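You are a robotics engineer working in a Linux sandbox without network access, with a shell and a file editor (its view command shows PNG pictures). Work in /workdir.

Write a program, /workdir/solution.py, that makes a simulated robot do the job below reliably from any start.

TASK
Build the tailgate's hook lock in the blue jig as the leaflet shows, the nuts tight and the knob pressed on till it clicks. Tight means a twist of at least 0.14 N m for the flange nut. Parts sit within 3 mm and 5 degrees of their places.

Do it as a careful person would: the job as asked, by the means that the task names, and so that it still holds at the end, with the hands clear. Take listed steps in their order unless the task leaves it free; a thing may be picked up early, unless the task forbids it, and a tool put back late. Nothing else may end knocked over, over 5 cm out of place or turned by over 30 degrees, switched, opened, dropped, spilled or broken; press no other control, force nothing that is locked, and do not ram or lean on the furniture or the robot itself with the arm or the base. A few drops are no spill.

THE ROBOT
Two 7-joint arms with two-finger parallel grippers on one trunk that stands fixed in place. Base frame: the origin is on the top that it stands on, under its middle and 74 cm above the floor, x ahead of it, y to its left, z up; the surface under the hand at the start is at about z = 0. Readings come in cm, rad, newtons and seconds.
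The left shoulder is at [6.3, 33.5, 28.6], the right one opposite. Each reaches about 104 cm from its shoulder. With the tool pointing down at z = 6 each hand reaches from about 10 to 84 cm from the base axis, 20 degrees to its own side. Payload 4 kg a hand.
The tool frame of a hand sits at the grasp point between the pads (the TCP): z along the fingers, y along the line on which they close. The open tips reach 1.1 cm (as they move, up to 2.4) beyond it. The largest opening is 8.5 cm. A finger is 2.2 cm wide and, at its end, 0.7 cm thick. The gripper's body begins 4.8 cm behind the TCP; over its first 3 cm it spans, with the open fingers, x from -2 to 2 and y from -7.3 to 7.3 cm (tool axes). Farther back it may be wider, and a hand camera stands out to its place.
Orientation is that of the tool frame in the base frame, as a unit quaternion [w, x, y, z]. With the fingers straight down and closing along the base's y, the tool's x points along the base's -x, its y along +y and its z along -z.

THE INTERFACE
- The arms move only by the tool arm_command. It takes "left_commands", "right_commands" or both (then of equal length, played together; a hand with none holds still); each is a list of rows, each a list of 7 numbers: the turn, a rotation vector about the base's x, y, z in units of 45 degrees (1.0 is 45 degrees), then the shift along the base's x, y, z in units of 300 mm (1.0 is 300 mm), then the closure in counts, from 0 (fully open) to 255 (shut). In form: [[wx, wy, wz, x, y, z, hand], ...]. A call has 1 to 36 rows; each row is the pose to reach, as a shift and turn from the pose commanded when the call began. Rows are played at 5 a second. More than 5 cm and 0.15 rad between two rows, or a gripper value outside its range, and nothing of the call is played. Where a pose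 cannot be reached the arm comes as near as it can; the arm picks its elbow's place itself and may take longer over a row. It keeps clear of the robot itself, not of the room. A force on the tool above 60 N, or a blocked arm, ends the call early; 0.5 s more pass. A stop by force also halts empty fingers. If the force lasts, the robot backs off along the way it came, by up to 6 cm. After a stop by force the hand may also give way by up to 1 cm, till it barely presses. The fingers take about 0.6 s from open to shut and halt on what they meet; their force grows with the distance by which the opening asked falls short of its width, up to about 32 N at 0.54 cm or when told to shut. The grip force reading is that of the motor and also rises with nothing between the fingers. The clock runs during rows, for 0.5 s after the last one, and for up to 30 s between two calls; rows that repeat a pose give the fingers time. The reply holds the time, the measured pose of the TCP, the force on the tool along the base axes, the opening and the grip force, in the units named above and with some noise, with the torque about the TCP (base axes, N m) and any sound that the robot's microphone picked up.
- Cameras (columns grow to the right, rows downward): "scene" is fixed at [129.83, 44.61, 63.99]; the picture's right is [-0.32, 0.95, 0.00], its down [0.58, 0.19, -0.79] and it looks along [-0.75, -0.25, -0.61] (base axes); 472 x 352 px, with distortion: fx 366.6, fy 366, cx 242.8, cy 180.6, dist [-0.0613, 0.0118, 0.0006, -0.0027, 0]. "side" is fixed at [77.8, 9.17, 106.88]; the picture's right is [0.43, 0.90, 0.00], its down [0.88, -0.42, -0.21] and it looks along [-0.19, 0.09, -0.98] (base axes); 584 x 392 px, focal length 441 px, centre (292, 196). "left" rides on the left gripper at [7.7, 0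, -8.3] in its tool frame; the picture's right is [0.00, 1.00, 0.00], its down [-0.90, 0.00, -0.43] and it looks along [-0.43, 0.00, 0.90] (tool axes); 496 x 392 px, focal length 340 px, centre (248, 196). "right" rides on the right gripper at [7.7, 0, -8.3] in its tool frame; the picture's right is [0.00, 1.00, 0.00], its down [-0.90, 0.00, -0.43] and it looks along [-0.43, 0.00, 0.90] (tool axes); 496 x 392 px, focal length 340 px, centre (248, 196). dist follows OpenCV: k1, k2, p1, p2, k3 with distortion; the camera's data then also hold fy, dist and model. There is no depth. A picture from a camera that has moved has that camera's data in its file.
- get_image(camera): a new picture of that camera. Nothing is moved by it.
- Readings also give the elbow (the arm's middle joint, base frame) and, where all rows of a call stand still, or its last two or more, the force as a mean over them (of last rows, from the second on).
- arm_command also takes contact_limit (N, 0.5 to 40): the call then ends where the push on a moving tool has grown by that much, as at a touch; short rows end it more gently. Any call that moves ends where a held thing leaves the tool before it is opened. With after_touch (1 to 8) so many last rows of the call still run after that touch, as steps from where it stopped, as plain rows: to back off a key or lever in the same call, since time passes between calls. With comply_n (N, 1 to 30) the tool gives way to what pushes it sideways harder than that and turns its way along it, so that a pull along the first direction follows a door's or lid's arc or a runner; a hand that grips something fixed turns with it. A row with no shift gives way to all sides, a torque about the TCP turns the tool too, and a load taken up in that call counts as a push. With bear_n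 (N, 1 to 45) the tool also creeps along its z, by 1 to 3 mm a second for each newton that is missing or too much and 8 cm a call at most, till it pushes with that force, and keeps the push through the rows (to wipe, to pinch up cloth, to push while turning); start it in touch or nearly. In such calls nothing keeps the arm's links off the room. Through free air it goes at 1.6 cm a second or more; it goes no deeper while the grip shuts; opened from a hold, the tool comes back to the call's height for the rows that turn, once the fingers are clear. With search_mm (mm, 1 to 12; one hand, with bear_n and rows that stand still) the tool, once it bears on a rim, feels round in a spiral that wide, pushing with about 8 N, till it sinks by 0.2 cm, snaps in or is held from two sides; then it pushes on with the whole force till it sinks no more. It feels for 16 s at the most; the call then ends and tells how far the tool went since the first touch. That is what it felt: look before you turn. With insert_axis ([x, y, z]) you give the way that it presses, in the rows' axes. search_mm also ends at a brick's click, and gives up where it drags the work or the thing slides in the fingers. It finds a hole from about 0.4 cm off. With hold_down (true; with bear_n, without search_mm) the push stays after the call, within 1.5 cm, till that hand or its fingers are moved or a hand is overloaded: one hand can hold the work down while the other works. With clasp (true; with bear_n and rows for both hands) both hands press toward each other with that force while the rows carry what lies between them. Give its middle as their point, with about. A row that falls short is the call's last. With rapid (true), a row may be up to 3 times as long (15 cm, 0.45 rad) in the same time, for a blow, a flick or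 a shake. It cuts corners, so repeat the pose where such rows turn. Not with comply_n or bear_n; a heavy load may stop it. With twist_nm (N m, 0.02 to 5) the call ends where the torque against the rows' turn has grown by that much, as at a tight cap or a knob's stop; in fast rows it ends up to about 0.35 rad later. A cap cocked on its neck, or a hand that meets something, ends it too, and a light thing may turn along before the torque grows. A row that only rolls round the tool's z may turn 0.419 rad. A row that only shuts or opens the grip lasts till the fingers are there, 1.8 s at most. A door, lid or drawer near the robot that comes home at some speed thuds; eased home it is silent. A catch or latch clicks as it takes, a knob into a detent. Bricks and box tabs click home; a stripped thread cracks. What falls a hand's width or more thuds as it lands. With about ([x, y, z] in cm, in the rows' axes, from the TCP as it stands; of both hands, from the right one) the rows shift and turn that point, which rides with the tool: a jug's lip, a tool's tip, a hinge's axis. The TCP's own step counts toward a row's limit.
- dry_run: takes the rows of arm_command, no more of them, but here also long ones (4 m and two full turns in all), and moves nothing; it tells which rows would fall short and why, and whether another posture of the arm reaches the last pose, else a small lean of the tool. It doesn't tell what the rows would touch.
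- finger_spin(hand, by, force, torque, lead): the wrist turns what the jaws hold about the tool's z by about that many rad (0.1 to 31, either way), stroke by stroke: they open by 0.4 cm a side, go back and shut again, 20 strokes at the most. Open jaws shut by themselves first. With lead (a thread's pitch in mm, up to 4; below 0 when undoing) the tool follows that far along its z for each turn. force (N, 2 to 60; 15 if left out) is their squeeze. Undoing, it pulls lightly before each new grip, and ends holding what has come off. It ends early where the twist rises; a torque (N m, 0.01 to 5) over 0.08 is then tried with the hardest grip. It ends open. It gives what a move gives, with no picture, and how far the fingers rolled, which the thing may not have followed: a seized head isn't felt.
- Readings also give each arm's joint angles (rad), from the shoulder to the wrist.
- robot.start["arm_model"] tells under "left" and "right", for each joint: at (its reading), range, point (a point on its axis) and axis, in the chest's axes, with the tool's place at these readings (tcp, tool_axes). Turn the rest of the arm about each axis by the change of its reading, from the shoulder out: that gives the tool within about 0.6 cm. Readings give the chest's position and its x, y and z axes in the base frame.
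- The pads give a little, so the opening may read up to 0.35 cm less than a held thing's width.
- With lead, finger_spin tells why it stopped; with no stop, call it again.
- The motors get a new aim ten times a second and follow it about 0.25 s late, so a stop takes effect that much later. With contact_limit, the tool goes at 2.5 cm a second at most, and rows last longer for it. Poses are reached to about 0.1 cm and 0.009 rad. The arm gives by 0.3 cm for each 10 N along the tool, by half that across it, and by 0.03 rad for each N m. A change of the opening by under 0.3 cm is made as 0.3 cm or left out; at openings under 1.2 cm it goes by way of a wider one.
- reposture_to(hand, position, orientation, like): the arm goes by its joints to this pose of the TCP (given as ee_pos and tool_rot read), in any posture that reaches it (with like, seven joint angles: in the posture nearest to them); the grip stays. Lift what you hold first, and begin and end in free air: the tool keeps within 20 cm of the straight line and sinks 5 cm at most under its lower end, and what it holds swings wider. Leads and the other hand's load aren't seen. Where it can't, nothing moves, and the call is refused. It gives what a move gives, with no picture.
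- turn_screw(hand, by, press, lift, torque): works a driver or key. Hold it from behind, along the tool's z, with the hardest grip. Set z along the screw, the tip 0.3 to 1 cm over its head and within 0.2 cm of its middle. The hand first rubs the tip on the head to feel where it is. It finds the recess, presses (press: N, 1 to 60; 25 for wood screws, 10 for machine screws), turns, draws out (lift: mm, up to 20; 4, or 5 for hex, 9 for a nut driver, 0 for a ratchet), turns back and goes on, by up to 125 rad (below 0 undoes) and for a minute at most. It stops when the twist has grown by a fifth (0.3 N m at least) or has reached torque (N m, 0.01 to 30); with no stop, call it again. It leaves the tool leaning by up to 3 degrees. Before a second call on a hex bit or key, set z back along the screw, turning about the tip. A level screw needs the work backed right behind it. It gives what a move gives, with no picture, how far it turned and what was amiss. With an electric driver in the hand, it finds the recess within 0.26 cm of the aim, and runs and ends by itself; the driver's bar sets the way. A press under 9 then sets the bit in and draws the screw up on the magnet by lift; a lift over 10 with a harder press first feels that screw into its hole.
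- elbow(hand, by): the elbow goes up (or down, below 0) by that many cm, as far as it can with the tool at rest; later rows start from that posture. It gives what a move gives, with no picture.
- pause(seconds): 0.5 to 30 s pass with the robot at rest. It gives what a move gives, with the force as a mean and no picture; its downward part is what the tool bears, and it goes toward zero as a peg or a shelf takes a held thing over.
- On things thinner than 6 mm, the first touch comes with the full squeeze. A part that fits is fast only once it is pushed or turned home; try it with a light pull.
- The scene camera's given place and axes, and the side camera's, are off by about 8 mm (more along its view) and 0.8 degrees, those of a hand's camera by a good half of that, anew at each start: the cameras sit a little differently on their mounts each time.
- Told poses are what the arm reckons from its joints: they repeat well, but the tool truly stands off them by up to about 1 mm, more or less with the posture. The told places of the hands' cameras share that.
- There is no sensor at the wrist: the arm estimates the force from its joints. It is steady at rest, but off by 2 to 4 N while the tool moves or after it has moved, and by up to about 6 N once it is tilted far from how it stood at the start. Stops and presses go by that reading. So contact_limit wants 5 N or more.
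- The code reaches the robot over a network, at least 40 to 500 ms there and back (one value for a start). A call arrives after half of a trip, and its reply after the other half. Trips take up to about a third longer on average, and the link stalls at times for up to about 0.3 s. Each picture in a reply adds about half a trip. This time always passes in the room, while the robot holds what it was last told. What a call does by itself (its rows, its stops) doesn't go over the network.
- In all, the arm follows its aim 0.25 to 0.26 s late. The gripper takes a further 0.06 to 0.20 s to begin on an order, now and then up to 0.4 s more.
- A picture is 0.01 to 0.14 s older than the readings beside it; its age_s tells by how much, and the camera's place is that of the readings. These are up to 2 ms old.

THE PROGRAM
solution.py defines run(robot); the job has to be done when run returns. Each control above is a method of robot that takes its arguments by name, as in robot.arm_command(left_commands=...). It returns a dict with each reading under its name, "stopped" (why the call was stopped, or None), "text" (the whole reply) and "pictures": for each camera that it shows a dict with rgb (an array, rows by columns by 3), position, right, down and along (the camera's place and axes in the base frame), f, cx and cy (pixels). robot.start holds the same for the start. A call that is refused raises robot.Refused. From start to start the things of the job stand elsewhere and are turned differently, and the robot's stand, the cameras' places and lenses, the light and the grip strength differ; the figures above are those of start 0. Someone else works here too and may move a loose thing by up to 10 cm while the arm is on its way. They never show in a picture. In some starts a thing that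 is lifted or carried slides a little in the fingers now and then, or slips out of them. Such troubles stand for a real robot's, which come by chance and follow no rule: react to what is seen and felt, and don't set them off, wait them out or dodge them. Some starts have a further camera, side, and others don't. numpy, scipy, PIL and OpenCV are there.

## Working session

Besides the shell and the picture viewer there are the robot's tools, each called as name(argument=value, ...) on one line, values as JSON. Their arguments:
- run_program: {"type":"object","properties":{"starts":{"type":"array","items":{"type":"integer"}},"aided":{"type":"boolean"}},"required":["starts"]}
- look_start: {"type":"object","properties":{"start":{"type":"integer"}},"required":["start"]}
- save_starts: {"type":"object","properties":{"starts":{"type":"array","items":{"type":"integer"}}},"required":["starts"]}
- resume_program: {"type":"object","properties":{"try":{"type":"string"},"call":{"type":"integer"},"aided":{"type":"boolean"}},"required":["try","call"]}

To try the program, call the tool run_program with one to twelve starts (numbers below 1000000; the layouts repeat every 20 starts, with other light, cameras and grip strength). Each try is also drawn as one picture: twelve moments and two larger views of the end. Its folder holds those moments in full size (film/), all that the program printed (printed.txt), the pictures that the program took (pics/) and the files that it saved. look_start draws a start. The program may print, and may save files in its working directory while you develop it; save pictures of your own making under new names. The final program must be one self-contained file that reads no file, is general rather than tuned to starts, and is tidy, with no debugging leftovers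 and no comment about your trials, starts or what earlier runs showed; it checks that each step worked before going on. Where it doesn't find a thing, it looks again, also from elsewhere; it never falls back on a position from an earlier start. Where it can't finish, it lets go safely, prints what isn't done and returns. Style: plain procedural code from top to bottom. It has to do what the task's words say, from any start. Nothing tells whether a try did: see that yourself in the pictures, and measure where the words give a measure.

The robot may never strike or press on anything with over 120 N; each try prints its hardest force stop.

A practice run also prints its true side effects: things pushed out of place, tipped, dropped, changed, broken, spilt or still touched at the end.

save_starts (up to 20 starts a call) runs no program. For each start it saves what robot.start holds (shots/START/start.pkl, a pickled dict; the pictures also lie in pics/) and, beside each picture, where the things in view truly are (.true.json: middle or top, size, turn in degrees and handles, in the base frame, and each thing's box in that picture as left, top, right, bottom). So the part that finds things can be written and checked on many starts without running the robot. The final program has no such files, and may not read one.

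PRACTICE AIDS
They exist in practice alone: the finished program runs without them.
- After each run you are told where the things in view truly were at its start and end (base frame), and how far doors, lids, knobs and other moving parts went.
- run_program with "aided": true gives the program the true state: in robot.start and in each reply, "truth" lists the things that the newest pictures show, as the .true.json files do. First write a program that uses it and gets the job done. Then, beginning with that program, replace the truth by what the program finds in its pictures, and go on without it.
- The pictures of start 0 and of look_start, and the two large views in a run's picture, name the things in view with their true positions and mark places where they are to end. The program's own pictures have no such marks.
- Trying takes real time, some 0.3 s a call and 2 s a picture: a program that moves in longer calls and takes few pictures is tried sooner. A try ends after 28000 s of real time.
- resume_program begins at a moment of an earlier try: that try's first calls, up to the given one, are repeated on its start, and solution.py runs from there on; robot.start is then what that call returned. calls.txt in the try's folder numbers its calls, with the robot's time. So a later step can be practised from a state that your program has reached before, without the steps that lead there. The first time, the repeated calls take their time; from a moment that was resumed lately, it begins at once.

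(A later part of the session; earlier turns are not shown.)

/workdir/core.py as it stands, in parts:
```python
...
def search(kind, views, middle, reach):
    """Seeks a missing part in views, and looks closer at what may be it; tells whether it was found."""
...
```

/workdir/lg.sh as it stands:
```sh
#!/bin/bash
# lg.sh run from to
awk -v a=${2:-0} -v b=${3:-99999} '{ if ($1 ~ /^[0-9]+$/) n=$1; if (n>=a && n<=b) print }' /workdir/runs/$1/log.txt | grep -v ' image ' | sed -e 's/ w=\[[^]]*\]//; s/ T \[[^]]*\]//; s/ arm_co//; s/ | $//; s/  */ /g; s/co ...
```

```bash
cd /workdir; grep -n "set_fingers" src/*.py; cat lv.py; python lv.py 035_start92 54 50; cat src/e_look.py
```

```text
src/d_arm.py:197:def set_fingers(width):
src/f_find.py:260:            set_fingers(OPEN)
src/f_find.py:267:    set_fingers(OPEN)
src/h_handle.py:89:    set_fingers(ajar(S.width))
src/h_handle.py:133:        set_fingers(0)
src/h_handle.py:136:        set_fingers(ajar(plan.gape))
src/h_handle.py:159:        set_fingers(ajar(plan.gape))
src/h_handle.py:172:    set_fingers(ajar(plan.gape))
src/h_handle.py:248:    set_fingers(ajar(S.width))
src/i_build.py:74:            set_fingers(ajar(S.width))
src/i_build.py:79:            set_fingers(ajar(S.width))
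exec(open('/workdir/sv.py').read())
NB = {}
def new_biases(run, n):
    for k in nums(run):
        if k <= n and (run, k) not in NB:
            pic, _, _, st = pickle.load(open(f'/workdir/runs/{run}/views/{k}.pkl', 'rb')); r, h = st['reply'], st['hand']
            T = frame(r[h + '_ee_pos'], Rotation.from_quat(np.roll(r[h + '_tool_rot'], -1)).as_matrix())
            t = frame(pic['position'], Rotation.from_matrix(np.c_[pic['right'], pic['down'], pic['along']]).as_matrix()) @ inv(MOUNT); NB[run, k] = (t[:3, :3], change(t, T))
    return [NB[run, k] for k in nums(run) if k <= n]
def view_at(run, n):
    pic, png, op, st = pickle.load(open(f'/workdir/runs/{run}/views/{n}.pkl', 'rb')); vars(S).clear(); vars(S).update(st); S.shapes = SHAPES; S.biases = st.get('biases', st.get('slips')); S.swivels = st.get('swivels', False); S.doubt = st.get('doubt', 0)
    if not isinstance(S.biases[0], tuple): S.biases = new_biases(run, n)
    v = make_view({**pic, 'rgb': cv2.imdecode(png, 1)}); v.told, v.opening, v.wood = v.camera @ inv(MOUNT), op, S.wood; v.truth = pic.get('truth'); return placed(v)
def cp(run, n):
    vars(S).clear(); vars(S).update(pickle.load(open(f'/workdir/runs/{run}/cp/{n}.pkl', 'rb'))); S.shapes = SHAPES
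def show(run, n, s=2, gain=1.3, crop=None, lines=True):
    v = view_at(run, n); ms = [(t.kind, t.pose if t is not S.held else v.tool @ S.grip) for t in S.things if t.kind != 'leaflet']
    bl = [x for k, p in ms for x in solids(S.shapes[k], p)]
    return draw(v, ms if lines else [], s, crop, gain, bl)
def nums(run): return sorted(int(f.split('/')[-1][:-4]) for f in glob.glob(f'/workdir/runs/{run}/views/*.pkl'))
if __name__ == '__main__' and len(__import__('sys').argv) > 2:
    import sys
    run = sys.argv[1]; ns = [int(x) for x in sys.argv[2:]]
    ns = nums(run)[ns[0]:] if ns[0] < 0 else ns
    mont([show(run, n, 2 if len(ns) < 5 else 1) for n in ns], '/workdir/v/a.png', 2 if len(ns) < 5 else 4, 1, [str(n) for n in ns])


# ---------------------------------------------------------------- Colours

# Bounds on log(red / green), log(blue / green) and log(green), each less that of the table's wood.
COLOURS = {
    "steel": ((-0.32, 0.1, -1.1), (-0.04, 0.47, 9)),
    "grey": ((-0.32, 0.1, -9), (0.06, 0.5, 0.05)),
    "white": ((-0.38, 0.1, 0.1), (-0.04, 0.52, 9)),
    "gold": ((-0.2, -9, -1.6), (0.45, -0.26, 9)),
    "brown": ((0.08, -0.5, -2), (0.45, -0.06, 9)),
    "blue": ((-1.2, 0.46, -1.2), (-0.28, 1.2, 9)),
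    "red": ((0.5, -0.5, -9), (9, 0.6, 9)),
    "green": ((-9, -0.6, -9), (-0.45, 0.42, 9)),
}


def tints(image):
    red, green, blue = np.moveaxis(np.log(np.maximum(image, 0) + 4), -1, 0)
    return np.stack([red - green, blue - green, green], -1)


def table_grid(step):
    return np.stack(np.meshgrid(np.arange(15, 95, step), np.arange(-38, 38, step), 0.0), -1).reshape(-1, 3)


def wood_tint(views):
    found = []
    for view in views:
        pixels = project(view, table_grid(1.0))
        column, row = pixels[in_picture(view, pixels)].T.astype(int)
        found.append(tints(view.image[row, column]))
    found = np.vstack(found)
    return np.median(found[(found[:, 1] < -0.15) & (found[:, 2] > 3.3)], 0)


def coloured(view, colour):
    low, high = COLOURS[colour]
    tint = tints(view.image) - view.wood
    return ((tint > low) & (tint < high)).all(-1)


def find_by_colour(colour, corners, views, poses):
    """The pose at which a four-cornered face has the colour along its border and nothing beside it has."""
    middle = corners.mean(0)
    border = np.linspace(corners, np.roll(corners, 1, 0), 13)[1:-1].reshape(-1, 3)
    inward = unit(middle - (corners + np.roll(corners, 1, 0)) / 2)
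    step = np.tile(inward, (11, 1)) * 0.6
    points, sign = apply(poses, np.vstack([border + step, border - step])), np.repeat([1, -1], len(border))
    score = np.zeros(len(poses))
    for view in views:
        mask = cv2.GaussianBlur(coloured(view, colour).astype(np.float32), (0, 0), 1)
        pixels = project(view, points)
        seen = in_picture(view, pixels)
        pixels = np.where(seen[..., None], pixels + 0.5, 0).astype(int)
        score += (seen * (mask[pixels[..., 1], pixels[..., 0]] - 0.5)) @ sign
    return poses[np.argmax(score)], score.max() / len(border)


def poses_round(pose, reach, turn, count=9):
    span = np.linspace(-1, 1, count)
    return pose_grid(pose[0, 3] + reach * span, pose[1, 3] + reach * span, yaw_of(pose) + turn * span)


# ---------------------------------------------------------------- Taking pictures

def make_view(picture):
    """A picture without its lens's distortion, with the camera's pose as told."""
    centre, focal = np.array([picture["cx"], picture["cy"]]) - 0.5, picture["f"]
    rgb = picture["rgb"]
    if "dist" in picture:
        lens, ideal = (np.array([[focal, 0, centre[0]], [0, fy, centre[1]], [0, 0, 1]])
                       for fy in (picture.get("fy", focal), focal))
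        rgb = cv2.undistort(rgb, lens, np.array(picture["dist"], float), None, ideal)
    axes = Rotation.from_matrix(np.c_[picture["right"], picture["down"], picture["along"]]).as_matrix()
    return SimpleNamespace(image=cv2.GaussianBlur(rgb.astype(np.float32), (0, 0), 0.6), focal=focal, centre=centre,
                           camera=frame(picture["position"], axes), blockers=[])


def placed(view):
    """Gives a view the tool's and the camera's pose.

    The camera's told pose tells the tool's more steadily than the readings do, but is off from them by a shift in the
    base's axes, another in the tool's, and a turn. All pictures so far tell how much these are.
    """
    turns, steps = (np.array(column) for column in zip(*S.biases))
    slopes = np.concatenate([0 * turns + np.eye(3), turns], 2).reshape(-1, 6)
    shifts = solve(slopes / 0.06, steps[:, :3].ravel() / 0.06, 1, 6, np.full(6, 0.3), 0)
    view.tool = nudged(view.told, np.r_[shifts[:3] + view.told[:3, :3] @ shifts[3:], np.median(steps[:, 3:], 0)])
    view.camera = view.tool @ S.mount
    view.blockers = solids(finger_solids(view.opening), view.tool)
    return view


def snap():
    """A picture from the hand camera."""
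    view = make_view(S.robot.get_image(camera=S.hand)["pictures"][S.hand])
    view.told, view.opening, view.wood = view.camera @ inv(MOUNT), opening(), S.wood
    S.biases.append((view.told[:3, :3], change(view.told, tool())))
    return placed(view)


def altered(view, **changes):
    return SimpleNamespace(**{**vars(view), **changes})


def cheapest(costs, extra_cost, batch=60):
    """The index with the least cost, and that cost; extra_cost is dear and is asked for as few as can be."""
    order, best, least = np.argsort(costs), None, np.inf
    for first in range(0, len(order), batch):
        group = order[first:first + batch]
        group = group[costs[group] < least]
        if not len(group):
            break
        total = costs[group] + extra_cost(group)
        if total.min() < least:
            best, least = group[np.argmin(total)], total.min()
    return best, least


def strain(margin):
    """The cost of a posture near the joints' limits."""
    return np.where(margin > 0.06, 8 * np.maximum(0, 0.4 - margin) ** 2, np.inf)


def look_at(point, distance, like=None, unlike=(), subject=None, slant=0.25):
    """Takes a picture of a point, from a posture near the pose like and from other sides than the views unlike."""
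    yaw, lean, aside, stretch = (values.ravel() for values in np.meshgrid(
        np.arange(24) * np.pi / 12, np.radians([-40, -27, -14, 0, 13, 26, 40, 55]), (-0.2, 0, 0.2), (1, 1.3, 1.7)))
    turn = attitude(yaw, lean)
    if like is not None:
        turn[lean == 0] = about(2, wrap(yaw[lean == 0]) / 3) @ like[:3, :3]
    ray = np.einsum("nij,nj->ni", turn @ S.mount[:3, :3], unit(np.c_[aside, 0 * aside - 0.08, 0 * aside + 1]))
    eyes = point - ray * distance * stretch[:, None]
    poses = frame(eyes - turn @ S.mount[:3, 3], turn)
    joints, margin = joints_for(poses)
    way = joint_distance(joints, reading("joint angles"))
    way = 0.55 * way if like is None else 0.15 * way + joint_distance(joints, joints_for(like)[0])
    steep = np.arccos(np.clip(-ray[:, 2], -1, 1))
    costs = strain(margin) + way + 2 * np.maximum(0, steep - slant) ** 2 + 1.5 * (stretch - 1) + abs(aside)
    for view in unlike:
        costs += 12 * np.maximum(0, 0.36 - norm(ray - unit(point - view.camera[:3, 3]), axis=1))
    blockers = obstacles(subject)

    def in_the_way(group):
        covered = [hidden(point[None] + 0.3 * UP, eye, blockers)[0] for eye in eyes[group]]
        return np.where(free_room(poses[group]) > 1.2, 3.0 * np.array(covered), np.inf)

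    best, _ = cheapest(costs, in_the_way, 20)
    return [snap()] if best is not None and travel(poses[best]) else []


# ---------------------------------------------------------------- Setting up

def new_thing(kind, pose, match=1.0):
    thing = SimpleNamespace(kind=kind, pose=pose, match=match, built=False, failed=[], tries=0)
    S.things.append(thing)
    return thing


def find_roughly(thing, colour, corners, views, poses=None):
    """Places a thing by the colour of a four-cornered face, at or near its known pose; tells whether it was seen."""
    if poses is not None:
        thing.pose = find_by_colour(colour, corners, views, poses)[0]
    for reach, turn in ((5, 0.15), (1.2, 0.04), (0.3, 0.01)):
        thing.pose, score = find_by_colour(colour, corners, views, poses_round(thing.pose, reach, turn, 13))
    return score > 0.25


def find_jig(views, poses=None):
    return find_roughly(S.jig, "blue", box(-15, 15, -6.8, 6.8, 0, 1)[[1, 5, 7, 3]], views, poses)


def find_leaflet(views, poses=None):
    return find_roughly(S.leaflet, "white", LEAFLET, views, poses)


def plain_views(pictures):
    """Views with their cameras' poses as told, each with the wood's tint as it shows there."""
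    views = [make_view(picture) for picture in pictures.values()]
    for view in views:
        view.wood = wood_tint([view])
    return views


def rest_other_arm():
    """Lifts the idle arm over the leaflet and draws it back to its own side; tells whether it got there."""
    S.hand = "right" if S.side > 0 else "left"
    S.aim = start = tool()
    for place in ((*start[:2, 3], 38), (46, -27 * S.side, 43)):
        glide(frame(place, start[:3, :3]))
    rested = tool()[1, 3] * S.side < -24
    S.hand = "left" if S.side > 0 else "right"
    S.aim = tool()
    return rested


def pad_shape(width):
    tip, y = tip_at(width) + 0.02, width / 2 + 0.04
    pad = slab([(x, z, 0.5) for x in (-0.6, 0.6) for z in (tip - 0.5, tip - 3.25)], y, y + 0.67)[:, [0, 2, 1]]
    pads = shape([pad, pad * (1, -1, 1)], spacing=0.15)
    pads.edges = pads.edges[pads.edges[:, 0, 2] > tip - 2.6]
    return pads


def calibrate(views):
    """Finds how the hand camera sits on its mount, and tells whether the jig then matches the views.

    The jig's blue plate gives that roughly. Then its edges are used, and above all those of the finger pads, since
    the arm's told poses are a little off. Only the pads tell the table's height from the camera's.
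    """
    pads, plate = pad_shape(views[0].opening), shape([box(-15, 15, -6.8, 6.8, 0.98, 1)], spacing=0.5)
    masks = [cv2.GaussianBlur(np.repeat(200 * coloured(view, "blue")[..., None], 3, 2).astype(np.float32), (0, 0), 1)
             for view in views]
    for reach in (30, 20, 12, 7, 4, 3, 3, 2, 1.5, 1.5):
        rough, found = reach > 3, []
        for view, blue in zip(views, masks):
            outer = altered(placed(view), image=blue if rough else view.image)
            points, directions = outline(plate if rough else S.shapes["jig"], S.jig.pose, outer)
            offset, slope, weight = seek_edges(outer, points, directions, reach)
            lever, axes = np.cross(points - view.camera[:3, 3], slope), view.tool[:3, :3]
            found.append(np.c_[slope, np.cross(points - S.jig.pose[:3, 3], slope), -slope @ axes, -lever @ axes,
                               offset, weight])
            if not rough:
                inner, rows = altered(view, camera=S.mount, blockers=[]), contour(pads, S.mount[:3, 3])
                rows = rows[np.einsum("nd,nkd->nk", S.mount[:3, 3] - rows[:, 0], rows[:, 2:]).min(1) < 0]
                points, directions = visible(pads, np.eye(4), inner, rows, ())
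                offset, slope, weight = seek_edges(inner, points, directions, 2 * reach)
                lever = np.cross(points - S.mount[:3, 3], slope)
                found.append(np.c_[0 * slope, 0 * slope, -slope, -lever, offset, 2 * weight])
        found = np.vstack(found)
        slack = (5, 5, 0.1 if reach < 3 else 1e-5, 1e-5, 1e-5, 0.1, 0.5, 0.5, 0.5, 0.01, 0.01, 0.01)
        drift = np.r_[0, 0, S.jig.pose[2, 3], 0, 0, 0, change(MOUNT, S.mount)]
        step = solve(found[:, :12], found[:, 12], found[:, 13], reach, slack, drift)
        S.jig.pose, S.mount = nudged(S.jig.pose, step[:6]), nudged(S.mount, step[6:])
        if reach == 4:
            turned = [S.jig.pose, S.jig.pose @ flat(0, 0, 0, np.pi)]
            S.jig.pose = max(turned, key=lambda pose: support(S.shapes["jig"], pose, views))
    S.table = S.jig.pose[2, 3]
    return support(S.shapes["jig"], S.jig.pose, [placed(view) for view in views]) > 0.5


def view_jig():
    """Pictures of the jig from all round, near and far."""
    views, middle = [], S.jig.pose[:3, 3]
    outward = np.arctan2(*(middle - shoulder())[1::-1])
    for along, yaw, lean, distance in ((-9, -135, 5, 21), (9, -90, 0, 28), (9, -45, 25, 19), (0, 0, 25, 36),
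                                       (-8, 0, -10, 24), (-9, 45, 20, 19), (0, 90, 30, 30), (9, 135, 5, 21)):
        turn = attitude(outward + np.radians(yaw), np.radians(lean))
        eye = middle + (along, 0, 1) - turn @ MOUNT[:3, 2] * distance
        pose = frame(eye - turn @ MOUNT[:3, 3], turn)
        if joints_for(pose)[1] > 0.06 and free_room(pose[None])[0] > 1.5 and travel(pose):
            views.append(snap())
    return views


def table_side():
    """The middle of the table's working side, and its reach in x and y."""
    return (51, 12 * S.side), (57, 32)


def view_table(shift=0.0):
    """Pictures that cover the table on the jig's side."""
    spots = [(96, 30), (88, 18), (96, 6), (82, -2), (70, 10), (76, 30), (54, 30),
             (48, 6), (30, 28), (26, 4), (14, -4), (4, 14), (10, 22), (16, 34)]
    return [view for x, y in spots for view in look_at(np.array([x + shift, (y - shift) * S.side, S.table]), 33)]
```

View /workdir/v/a.png

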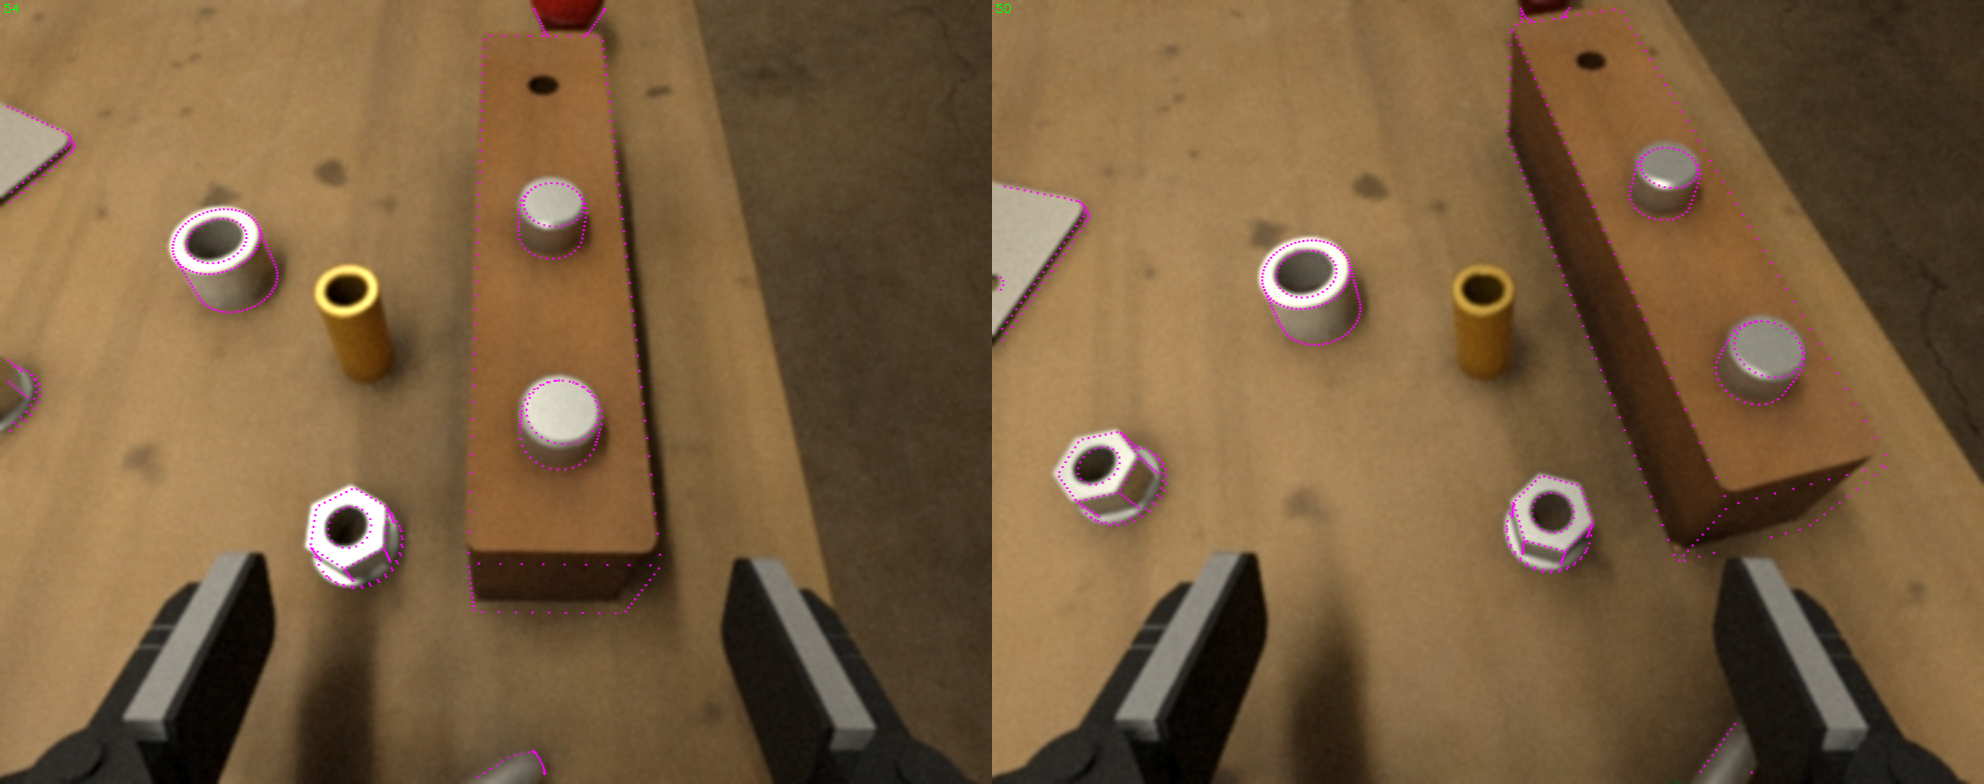

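```bash
cd /workdir; sed -n 215,300p src/f_find.py; grep -n "def ajar" -A8 src/*.py; grep -n "def crowding" -A25 src/g_grasp.py
```

```text
        if thing.match > 0.15 and (kind in HEAVY or can_lie_there(thing, 0.6)):
            likely.append(thing)
    for thing in sorted(likely, key=lambda thing: -thing.match)[:24 if kind in HEAVY else None]:
        if 0.25 < refit(thing, thing.views, blockers, fallen=True) < 0.7 and 0.8 < thing.pose[2, 2] < 0.999:
            refit(thing, thing.views, blockers, fallen=True)  # it may lean further
        if can_lie_there(thing, 0.3) and shown_share(thing, thing.views, blockers) > 0.3:
            found.append(thing)
    return sorted(found, key=lambda thing: -thing.match)


def view_round(point, distance, count):
    views = []
    for _ in range(count):
        views += look_at(point, distance, unlike=views, slant=0.45)
    return views


def search(kind, views, middle, reach):
    """Seeks a missing part in views, and looks closer at what may be it; tells whether it was found."""
    take_stock(views, middle, reach)
    seen, found = [], []
    for thing in fallen_ones(kind, views, middle, reach) if kind in missing() else []:
        spot, size = middle_of(thing), norm(np.ptp(S.shapes[kind].corners, axis=0))
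        unseen = len(seen) < 4 and all(norm(spot - other) > 3 for other in seen)
        if unseen and thing.match > 0.3 and all(other.match < 0.75 for other in found):
            seen.append(spot)
            found += fallen_ones(kind, view_round(spot, 17 + size / 2, 3), spot, (4 + size, 4 + size))[:1]
            note("closer", kind, thing.match, spot, [(round(t.match, 2), t.pose[:3, 3], t.pose[:3, 2]) for t in found[::-1]])
    best = max(found, key=lambda thing: thing.match, default=None)
    if best is not None and best.match > 0.6:
        new_thing(kind, best.pose, best.match)
    return kind not in missing()


def forget(thing):
    """Strikes a thing off the known ones, to be sought round its last place."""
    S.things = [other for other in S.things if other is not thing]
    S.lost.append((thing.kind, middle_of(thing)))


def search_lost():
    """Looks for what has gone from its place, round that place first."""
    while S.lost:
        kind, spot = S.lost.pop()
        if kind in missing():
            set_fingers(OPEN)
            spot = np.array([*spot[:2], S.table])
            search(kind, view_round(spot, 30, 3), spot, (24, 24))


def search_table(kind):
    """Looks for a part all over the table, and again from other places; tells whether it was found."""
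    set_fingers(OPEN)
    return any(search(kind, view_table(shift), *table_side()) for shift in (5, -3, 1))
src/g_grasp.py:9:def ajar(width):
src/g_grasp.py-10-    """The opening with which the fingers pass a part."""
src/g_grasp.py-11-    return max(width + 0.8, 1.3)
src/g_grasp.py-12-
src/g_grasp.py-13-
src/g_grasp.py-14-def grasps_at(site, upright):
src/g_grasp.py-15-    """Tool poses in the part's frame, by facing and by stance, and for each stance how poorly it holds."""
src/g_grasp.py-16-    x, y, low, high, half, width, facings = site
src/g_grasp.py-17-    most_lean, under, above = (64, 0.45, 0.5) if upright else (176, 1.2, 1.2)
44:def crowding(poses, width, around, itself=(), graze=0.0):
45-    """The cost of bringing the fingers down to tool poses among the solids around, astride the part itself."""
46-    costs, balls = np.zeros(len(poses)), hand_balls(ajar(width))
47-    for lift, wanted in ((0, 0.25), (0.7, 0.7), (2, 1), (4.5, 1)):
48-        left = np.isfinite(costs)
49-        if left.any():
50-            lifted = raised(poses[left], lift)
51-            gap = np.minimum(clearance(lifted, balls, around, 1.0) + graze, lowest(lifted, balls) - S.table)
52-            clear = (gap > 0.1) & (clearance(lifted, balls, itself, 0.5) > 0.12)
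53-            costs[left] += np.where(clear, 2.5 * np.maximum(0, wanted + graze - gap), np.inf)
54-    return costs
55-
56-
57-def plan_grasp(thing, site, goal, final, graze=0.0, skew=0.0):
58-    """The best way to hold a thing at a site, both where it lies and at a goal; None if there is none.
59-
60-    Of a goal that is not final, only the height and the tilt count. The fingers may graze the thing's neighbours,
61-    and may meet it askew and turn it as they shut. The plan's spin turns a round part at its goal. A weak hold,
62-    out of which the part's weight would turn it, serves only to slide it over the table.
63-    """
64-    around, itself, width = obstacles(thing), solids(S.shapes[thing.kind], thing.pose), site[5]
65-    holds, poor = grasps_at(site, thing.pose[2, 2] > 0.9 and goal[2, 2] > 0.9)
66-    turned, gape = flat(*site[:2], 0, skew) @ flat(-site[0], -site[1], 0), width + 4 * abs(skew)
67-    picks, places = thing.pose @ turned @ holds, goal @ holds
68-    later = reach_cost(places, width, (0, 5, 9)) if final else 0.3 * reach_cost(places, width, ())
69-    if final and thing.kind == "nut":
```

```bash
cd /workdir; cat > scan_f.py <<'E'
import glob,re,sys
for d in sorted(glob.glob('/workdir/runs/0[23]*')):
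    try: L=open(d+'/log.txt').read().split('\n')
    except: continue
    if int(d.split('/')[-1][:3])<int(sys.argv[1]): continue
    out=[]
    for l in L:
        m=re.match(r'(\d+) t=\S+ arm_co 2r d=\[0\. 0\. 0\.\] w=\[0\. 0\. 0\.\] g=(\d+)  -> (\[.*?\]) F (\[.*?\]) T .* op (\S+) (\S+)',l)
        if m and int(m[2])<250:
            w=8.55-int(m[2])*.0337; F=eval(m[4])
            if abs(float(m[5])-w)>.35 or max(abs(F[0]),abs(F[1]))>7: out.append(f'{m[1]}: want {w:.2f} got {m[5]} F{F} at {m[3]}')
        if 'passed its limit' in l: out.append(l.split()[0]+' FORCE '+re.search(r'at (\d+) N',l)[1])
    if out: print(d.split('/')[-1], out[:8])
E
python scan_f.py 26; ./lg.sh 035_start116 44 135 230
```

```text
028_start56 ['260 FORCE 60']
035_start92 ['55: want 1.78 got 3.56 F[-4.1, -14.5, 4.2] at [68.24, -32.93, 4.48]', '56 FORCE 67', '57 FORCE 77', '58 FORCE 74', '59 FORCE 68']
45 t=73.0 5r d=[ 1.505 -10.666 0.009] g=0 -> [16.25, -24.94, 20.9] F [-0.3, 0.8, 0.0] op 8.52 0.0 
 # missing []
 # missing []
CHECKPOINT 46 step 0 back plate
47 t=88.1 2r d=[0. 0. 0.] g=201 -> [16.27, -24.95, 20.9] F [-0.4, 0.5, 0.4] op 1.8 0.0 
48 t=91.9 repost -> [24.17, -7.95, 17.21] F [-0.1, -1.6, -1.2] op 1.8 0.2 
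50 t=93.4 3r d=[-2.838 6.376 -0.002] g=201 -> [21.32, -1.57, 17.22] F [1.5, -2.7, 0.2] op 1.8 0.0 
 # review back plate 0.976 [23.167 -7.334 0.021] True
 # plan back plate 1.845 True [22.77 -4.764 5.271] -0.001
52 t=95.8 4r d=[ 1.442 -3.191 -8.47 ] g=201 -> [22.74, -4.85, 8.7] F [-1.1, 0.2, 0.7] op 1.8 0.1 
54 t=98.5 9r d=[ 0.009 0.026 -3.459] g=201 {'cl': 9} -> [22.78, -4.8, 5.3] F [0.5, -0.6, 1.5] op 1.8 0.0 
55 t=99.9 2r d=[0. 0. 0.] g=254 -> [22.77, -4.79, 5.29] F [-0.1, -0.1, 1.5] op 0.96 26.0 
 # grip back plate 0.745 [ 0.029 0.158 0.107 0.038 -0.012 -0. ] 0.96
57 t=116.1 9r d=[-0.002 -0.011 4.007] g=254 {'cl': 14.3} -> [22.73, -4.8, 9.27] F [-0.8, 0.8, -7.1] op 0.96 25.9 
 # grip back plate 0.767 [-0.042 0.006 -0.525 -0.006 0.007 0.008] 0.96
59 t=133.3 repost -> [49.94, -13.26, 12.01] F [-2.6, -0.6, -5.4] op 0.96 25.9 
 # grip back plate 0.724 [-0.004 0.001 -0.047 0.004 -0.004 0.002] 0.96
 # lock [ 0.01 0.014 0.017 0. -0. -0.001]
61 t=151.1 2r d=[ 0.001 0.042 -3.913] g=254 -> [49.96, -13.18, 8.07] F [-0.6, -0.1, -5.4] op 0.96 25.8 
 # grip back plate 0.674 [-0.011 -0.003 0.008 0.002 -0.001 0.001] 0.96
 # lock [ 0.009 0.002 0.023 -0. -0. 0. ]
63 t=164.0 1r d=[-0.007 -0.025 0.027] g=254 -> [49.97, -13.19, 8.1] F [-0.8, 0.1, -5.8] op 0.96 25.7 
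64 t=167.4 14r d=[-0.009 -0.012 -1.345] g=254 {'cl': 6} -> [49.92, -13.21, 6.98] F [-0.7, -0.9, -1.7] op 0.96 26.0 
 # grip back plate 0.635 [ 0.075 0.06 -0.152 0.023 -0.028 0.003] 0.96
 # seat [-0.066 -0.05 0.01 -0.029 0.02 0.006] [-0.7 -0.9 -1.7]
66 t=181.1 2r d=[0. 0. 0.] g=201 -> [49.91, -13.18, 6.99] F [0.8, -0.6, -1.3] op 1.84 0.2 
67 t=182.3 3r d=[-0.017 0.031 3.397] g=201 -> [49.89, -13.22, 10.2] F [-0.6, -1.6, -1.7] op 1.84 0.1 
 # lock [ 0.001 -0.006 0.011 -0. -0. 0.001]
 # settle back plate 0.429 [-0.101 -0.022 0. 0. -0. 0.005]
69 t=184.2 5r d=[ 0.582 -2.924 5.756] g=201 -> [50.49, -16.13, 15.94] F [-1.0, 0.9, -2.8] op 1.84 0.1 
71 t=186.5 7r d=[ 1.441 -2.303 -0.285] g=201 -> [51.95, -18.36, 15.59] F [0.8, 0.1, 1.2] op 1.84 0.0 
 # settle back plate 0.486 [-0.112 0.111 0. -0. -0. 0.004]
CHECKPOINT 72 step 0 back plate
73 t=188.3 2r d=[0. 0. 0.] g=1 -> [51.94, -18.34, 15.63] F [0.7, 0.1, 1.3] op 8.52 0.1 
74 t=190.6 5r d=[0.887 1.037 4.038] g=1 -> [52.82, -17.35, 19.7] F [-0.1, -1.6, -2.1] op 8.52 0.1 
76 t=194.1 9r d=[ 0.265 2.626 -0.001] g=1 -> [53.07, -14.74, 19.65] F [1.1, -1.2, -0.5] op 8.52 0.1 
78 t=197.8 9r d=[-2.137 1.547 0.014] g=1 -> [50.95, -13.2, 19.71] F [-0.8, -1.7, -0.6] op 8.52 0.0 
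80 t=229.2 3r d=[ 0.297 -1.293 1.121] g=1 -> [51.26, -14.5, 20.78] F [0.5, -0.6, -1.8] op 8.52 0.1 
82 t=231.1 5r d=[ 4.069 -4.261 -0.46 ] g=1 -> [55.37, -18.74, 20.34] F [-0.4, -1.3, 0.1] op 8.52 0.0 
84 t=235.4 repost -> [55.08, -18.69, 19.97] F [1.6, -2.4, 1.5] op 8.52 0.1 
 # closer back plate 0.894 [ 50.634 -15.73 4.339] [(np.float64(0.95), array([ 49.81 , -15.58 , 1.567]), array([0., 0., 1.]))]
86 t=267.2 2r d=[0. 0. 0.] g=201 -> [55.13, -18.62, 20.0] F [1.5, -2.2, 1.7] op 1.76 0.1 
87 t=269.3 7r d=[-4.376 2.312 -1.207] g=201 -> [50.69, -16.35, 18.82] F [0.9, -0.5, -0.3] op 1.76 0.1 
89 t=270.8 3r d=[-1.833 6.751 -0.014] g=201 -> [48.92, -9.6, 18.78] F [1.4, -1.5, -0.9] op 1.76 0.0 
 # review back plate 0.96 [ 49.831 -15.574 1.648] True
 # plan back plate 1.845 True [ 49.818 -12.973 6.898] -0.002
91 t=272.9 4r d=[ 0.927 -3.371 -8.405] g=201 -> [49.88, -12.95, 10.36] F [0.2, 0.0, 2.8] op 1.76 0.1 
93 t=275.6 9r d=[-0.019 -0.007 -3.469] g=201 {'cl': 9} -> [49.84, -12.92, 6.91] F [-1.3, 0.0, 1.5] op 1.76 0.0 
94 t=276.9 2r d=[0. 0. 0.] g=254 -> [49.85, -12.93, 6.95] F [-1.2, 0.0, 2.5] op 0.96 25.8 
 # grip back plate 0.74 [ 0.007 0.17 0.049 0.041 -0.008 0.002] 0.96
96 t=291.5 9r d=[0.018 0.019 4.034] g=254 {'cl': 14.3} -> [49.83, -12.95, 10.95] F [-1.0, -0.3, -6.3] op 0.96 25.1 
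 # grip back plate 0.753 [-0.04 -0.003 -0.561 -0.013 0.01 0.008] 0.96
98 t=305.1 1r d=[ 0.173 -0.215 1.184] g=254 -> [50.01, -13.12, 12.08] F [-0.2, 1.0, -5.6] op 0.96 25.7 
 # grip back plate 0.724 [-0.002 0.003 -0.043 0.005 -0.001 0.001] 0.96
 # lock [ 0.001 -0.001 -0.021 0. -0. -0.001]
100 t=320.0 2r d=[ 0.009 -0.037 -3.949] g=254 -> [50.02, -13.21, 8.12] F [-0.3, -1.9, -3.0] op 0.96 26.0 
 # grip back plate 0.701 [-0.012 0.002 -0.02 0.005 -0.008 -0.001] 0.96
 # lock [-0.013 0.005 0.006 0. -0. -0. ]
102 t=333.2 1r d=[-0.067 -0.03 0.059] g=254 -> [49.97, -13.22, 8.22] F [0.8, -2.0, -3.9] op 0.96 26.0 
103 t=336.8 15r d=[-0.004 0.001 -1.352] g=254 {'cl': 6} -> [49.96, -13.22, 7.08] F [-1.7, 0.4, 0.6] op 0.96 26.2 
 # grip back plate 0.604 [ 0.102 0.052 -0.121 0.022 -0.029 0.005] 0.96
 # seat [-0.068 -0.08 0.047 -0.029 0.021 0.007] [-1.7 0.4 0.6]
105 t=349.8 2r d=[0. 0. 0.] g=201 -> [49.94, -13.25, 7.09] F [-1.1, 0.6, 0.6] op 1.84 0.0 
106 t=351.0 3r d=[-0.012 -0.022 3.329] g=201 -> [49.92, -13.24, 10.22] F [-0.5, -0.5, -2.2] op 1.84 0.1 
 # lock [ 0.009 0.003 -0.003 0. -0. 0. ]
 # settle back plate 0.549 [-0.04 -0.082 -0. 0. 0. 0.007]
108 t=352.9 5r d=[ 0.542 -2.87 5.725] g=201 -> [50.52, -16.11, 15.93] F [-0.2, -1.8, 0.2] op 1.84 0.0 
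110 t=355.4 7r d=[ 1.429 -2.31 -0.283] g=201 -> [51.91, -18.41, 15.67] F [0.5, -1.1, 1.5] op 1.84 0.1 
 # settle back plate 0.513 [-0.056 0.072 0. -0. -0. 0.007]
CHECKPOINT 111 step 0 back plate
112 t=357.3 2r d=[0. 0. 0.] g=1 -> [51.91, -18.43, 15.65] F [0.4, -1.1, 1.4] op 8.52 0.1 
113 t=359.3 3r d=[0.484 0.536 4.018] g=1 -> [52.39, -17.87, 19.73] F [1.4, -2.6, -1.0] op 8.52 0.1 
115 t=362.8 9r d=[ 0.937 2.463 -0.01 ] g=1 -> [53.34, -15.38, 19.59] F [0.4, -1.1, -0.6] op 8.52 0.2 
117 t=366.1 9r d=[-1.672 2.032 0.032] g=1 -> [51.66, -13.43, 19.66] F [0.6, -0.8, 1.9] op 8.52 0.0 
119 t=397.6 3r d=[-0.079 -1.339 1.109] g=1 -> [51.58, -14.73, 20.79] F [-1.1, 0.2, -1.6] op 8.52 0.1 
121 t=401.2 repost -> [52.05, -16.05, 20.79] F [1.0, 0.4, -1.1] op 8.52 0.0 
123 t=403.4 7r d=[ 2.188 -3.676 -0.816] g=1 -> [54.28, -19.74, 19.97] F [0.2, -1.7, 0.1] op 8.52 0.1 
 # closer back plate 0.953 [ 50.67 -15.781 4.312] [(np.float64(0.96), array([ 49.868, -15.639, 1.575]), array([0., 0., 1.]))]
125 t=435.3 2r d=[0. 0. 0.] g=201 -> [54.28, -19.72, 19.94] F [-0.2, -1.9, -0.4] op 1.8 0.2 
126 t=437.9 10r d=[-3.479 3.314 -1.183] g=201 -> [50.79, -16.41, 18.77] F [0.1, -2.5, 0.7] op 1.8 0.1 
128 t=439.4 3r d=[-1.865 6.747 0.003] g=201 -> [48.91, -9.72, 18.78] F [0.5, -2.0, 1.6] op 1.8 0.1 
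 # review back plate 0.946 [ 49.89 -15.651 1.626] True
 # plan back plate 1.845 True [ 49.868 -13.051 6.875] -0.002
130 t=442.0 4r d=[ 0.953 -3.37 -8.433] g=201 -> [49.82, -13.07, 10.32] F [-0.5, -1.2, 1.0] op 1.8 0.1 
132 t=444.6 9r d=[ 0.014 0.006 -3.463] g=201 {'cl': 9} -> [49.81, -13.05, 6.87] F [1.1, 1.1, 0.4] op 1.8 0.1 
133 t=446.1 2r d=[0. 0. 0.] g=254 -> [49.89, -13.03, 6.87] F [2.3, 1.1, 0.5] op 0.96 26.2 
 # grip back plate 0.78 [ 0.095 0.019 0.018 -0. -0.005 -0.002] 0.96
135 t=448.6 8r d=[0.028 0.015 3.997] g=254 {'cl': 14.3} -> [49.95, -13.06, 10.92] F [-0.9, 1.1, -6.1] op 0.96 25.4 
```

```bash
cd /workdir; python lv.py 035_start116 56 58 60 65; ./lg.sh 035_start116 133 150 230
```

```text
133 t=446.1 2r d=[0. 0. 0.] g=254 -> [49.89, -13.03, 6.87] F [2.3, 1.1, 0.5] op 0.96 26.2 
 # grip back plate 0.78 [ 0.095 0.019 0.018 -0. -0.005 -0.002] 0.96
135 t=448.6 8r d=[0.028 0.015 3.997] g=254 {'cl': 14.3} -> [49.95, -13.06, 10.92] F [-0.9, 1.1, -6.1] op 0.96 25.4 
 # grip back plate 0.835 [-0.046 -0.074 -0.05 -0.021 0.003 0.009] 0.96
137 t=449.7 1r d=[ 0.08 -0.116 0.609] g=254 -> [49.97, -13.13, 11.58] F [-1.8, 0.7, -6.7] op 0.96 25.6 
 # grip back plate 0.858 [ 0.001 0.005 -0.005 0.001 0.001 0.001] 0.96
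 # lock [-0.014 0.014 -0.001 0. -0. -0.001]
139 t=451.1 2r d=[ 0. 0.009 -4.021] g=254 -> [49.94, -13.15, 7.48] F [0.3, 0.2, -3.4] op 0.96 25.5 
 # grip back plate 0.808 [-0.001 0.003 0.005 0. -0.001 0.001] 0.96
 # lock [-0.005 0.002 -0.003 0. -0. -0. ]
141 t=452.3 1r d=[ 0.006 0.005 -0.001] g=254 -> [49.95, -13.15, 7.51] F [0.3, 0.2, -3.4] op 0.96 25.7 
142 t=454.9 12r d=[ 0.008 0.004 -1.355] g=254 {'cl': 6} -> [49.96, -13.12, 6.62] F [0.3, 0.5, -2.4] op 0.96 26.4 stopped in row 10: TOUCH
 # stuck 0.429
143 t=472.2 2r d=[0. 0. 0.] g=254 {'bear_n': 9, 'search_mm': 2, 'insert_axis': [0, 0, -1]} -> [50.19, -13.09, 6.23] F [-4.1, 0.8, 3.0] op 0.96 26.0 | the right tool went since the first touch: [0.19, -0.02, -0.38]
 # grip back plate 0.77 [ 0.068 -0.021 0.051 -0.002 0.001 -0.016] 0.96
 # grip back plate 0.769 [-0. -0.001 0.003 -0. -0. -0. ] 0.96
 # grip back plate 0.764 [ 0.007 0. 0.004 0. 0. -0.001] 0.96
 # seat [ 0.152 0.013 0.113 -0.005 0.002 -0.005] [-4.1 0.8 3. ]
146 t=512.1 2r d=[0. 0. 0.] g=201 -> [50.15, -13.1, 6.24] F [0.1, -1.8, 0.7] op 1.84 0.0 
147 t=513.3 3r d=[-0.028 -0.007 3.959] g=201 -> [50.42, -13.33, 10.09] F [0.6, -1.7, -0.9] op 1.84 0.1 
 # lock [ 0.014 -0.012 -0.01 0. -0. 0. ]
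 # settle back plate 0.588 [ 0.101 -0.075 0. -0. 0. -0.001]
149 t=515.4 5r d=[ 0.045 -2.768 5.908] g=201 -> [50.45, -16.05, 15.89] F [0.6, -0.3, -1.0] op 1.84 0.0 
```

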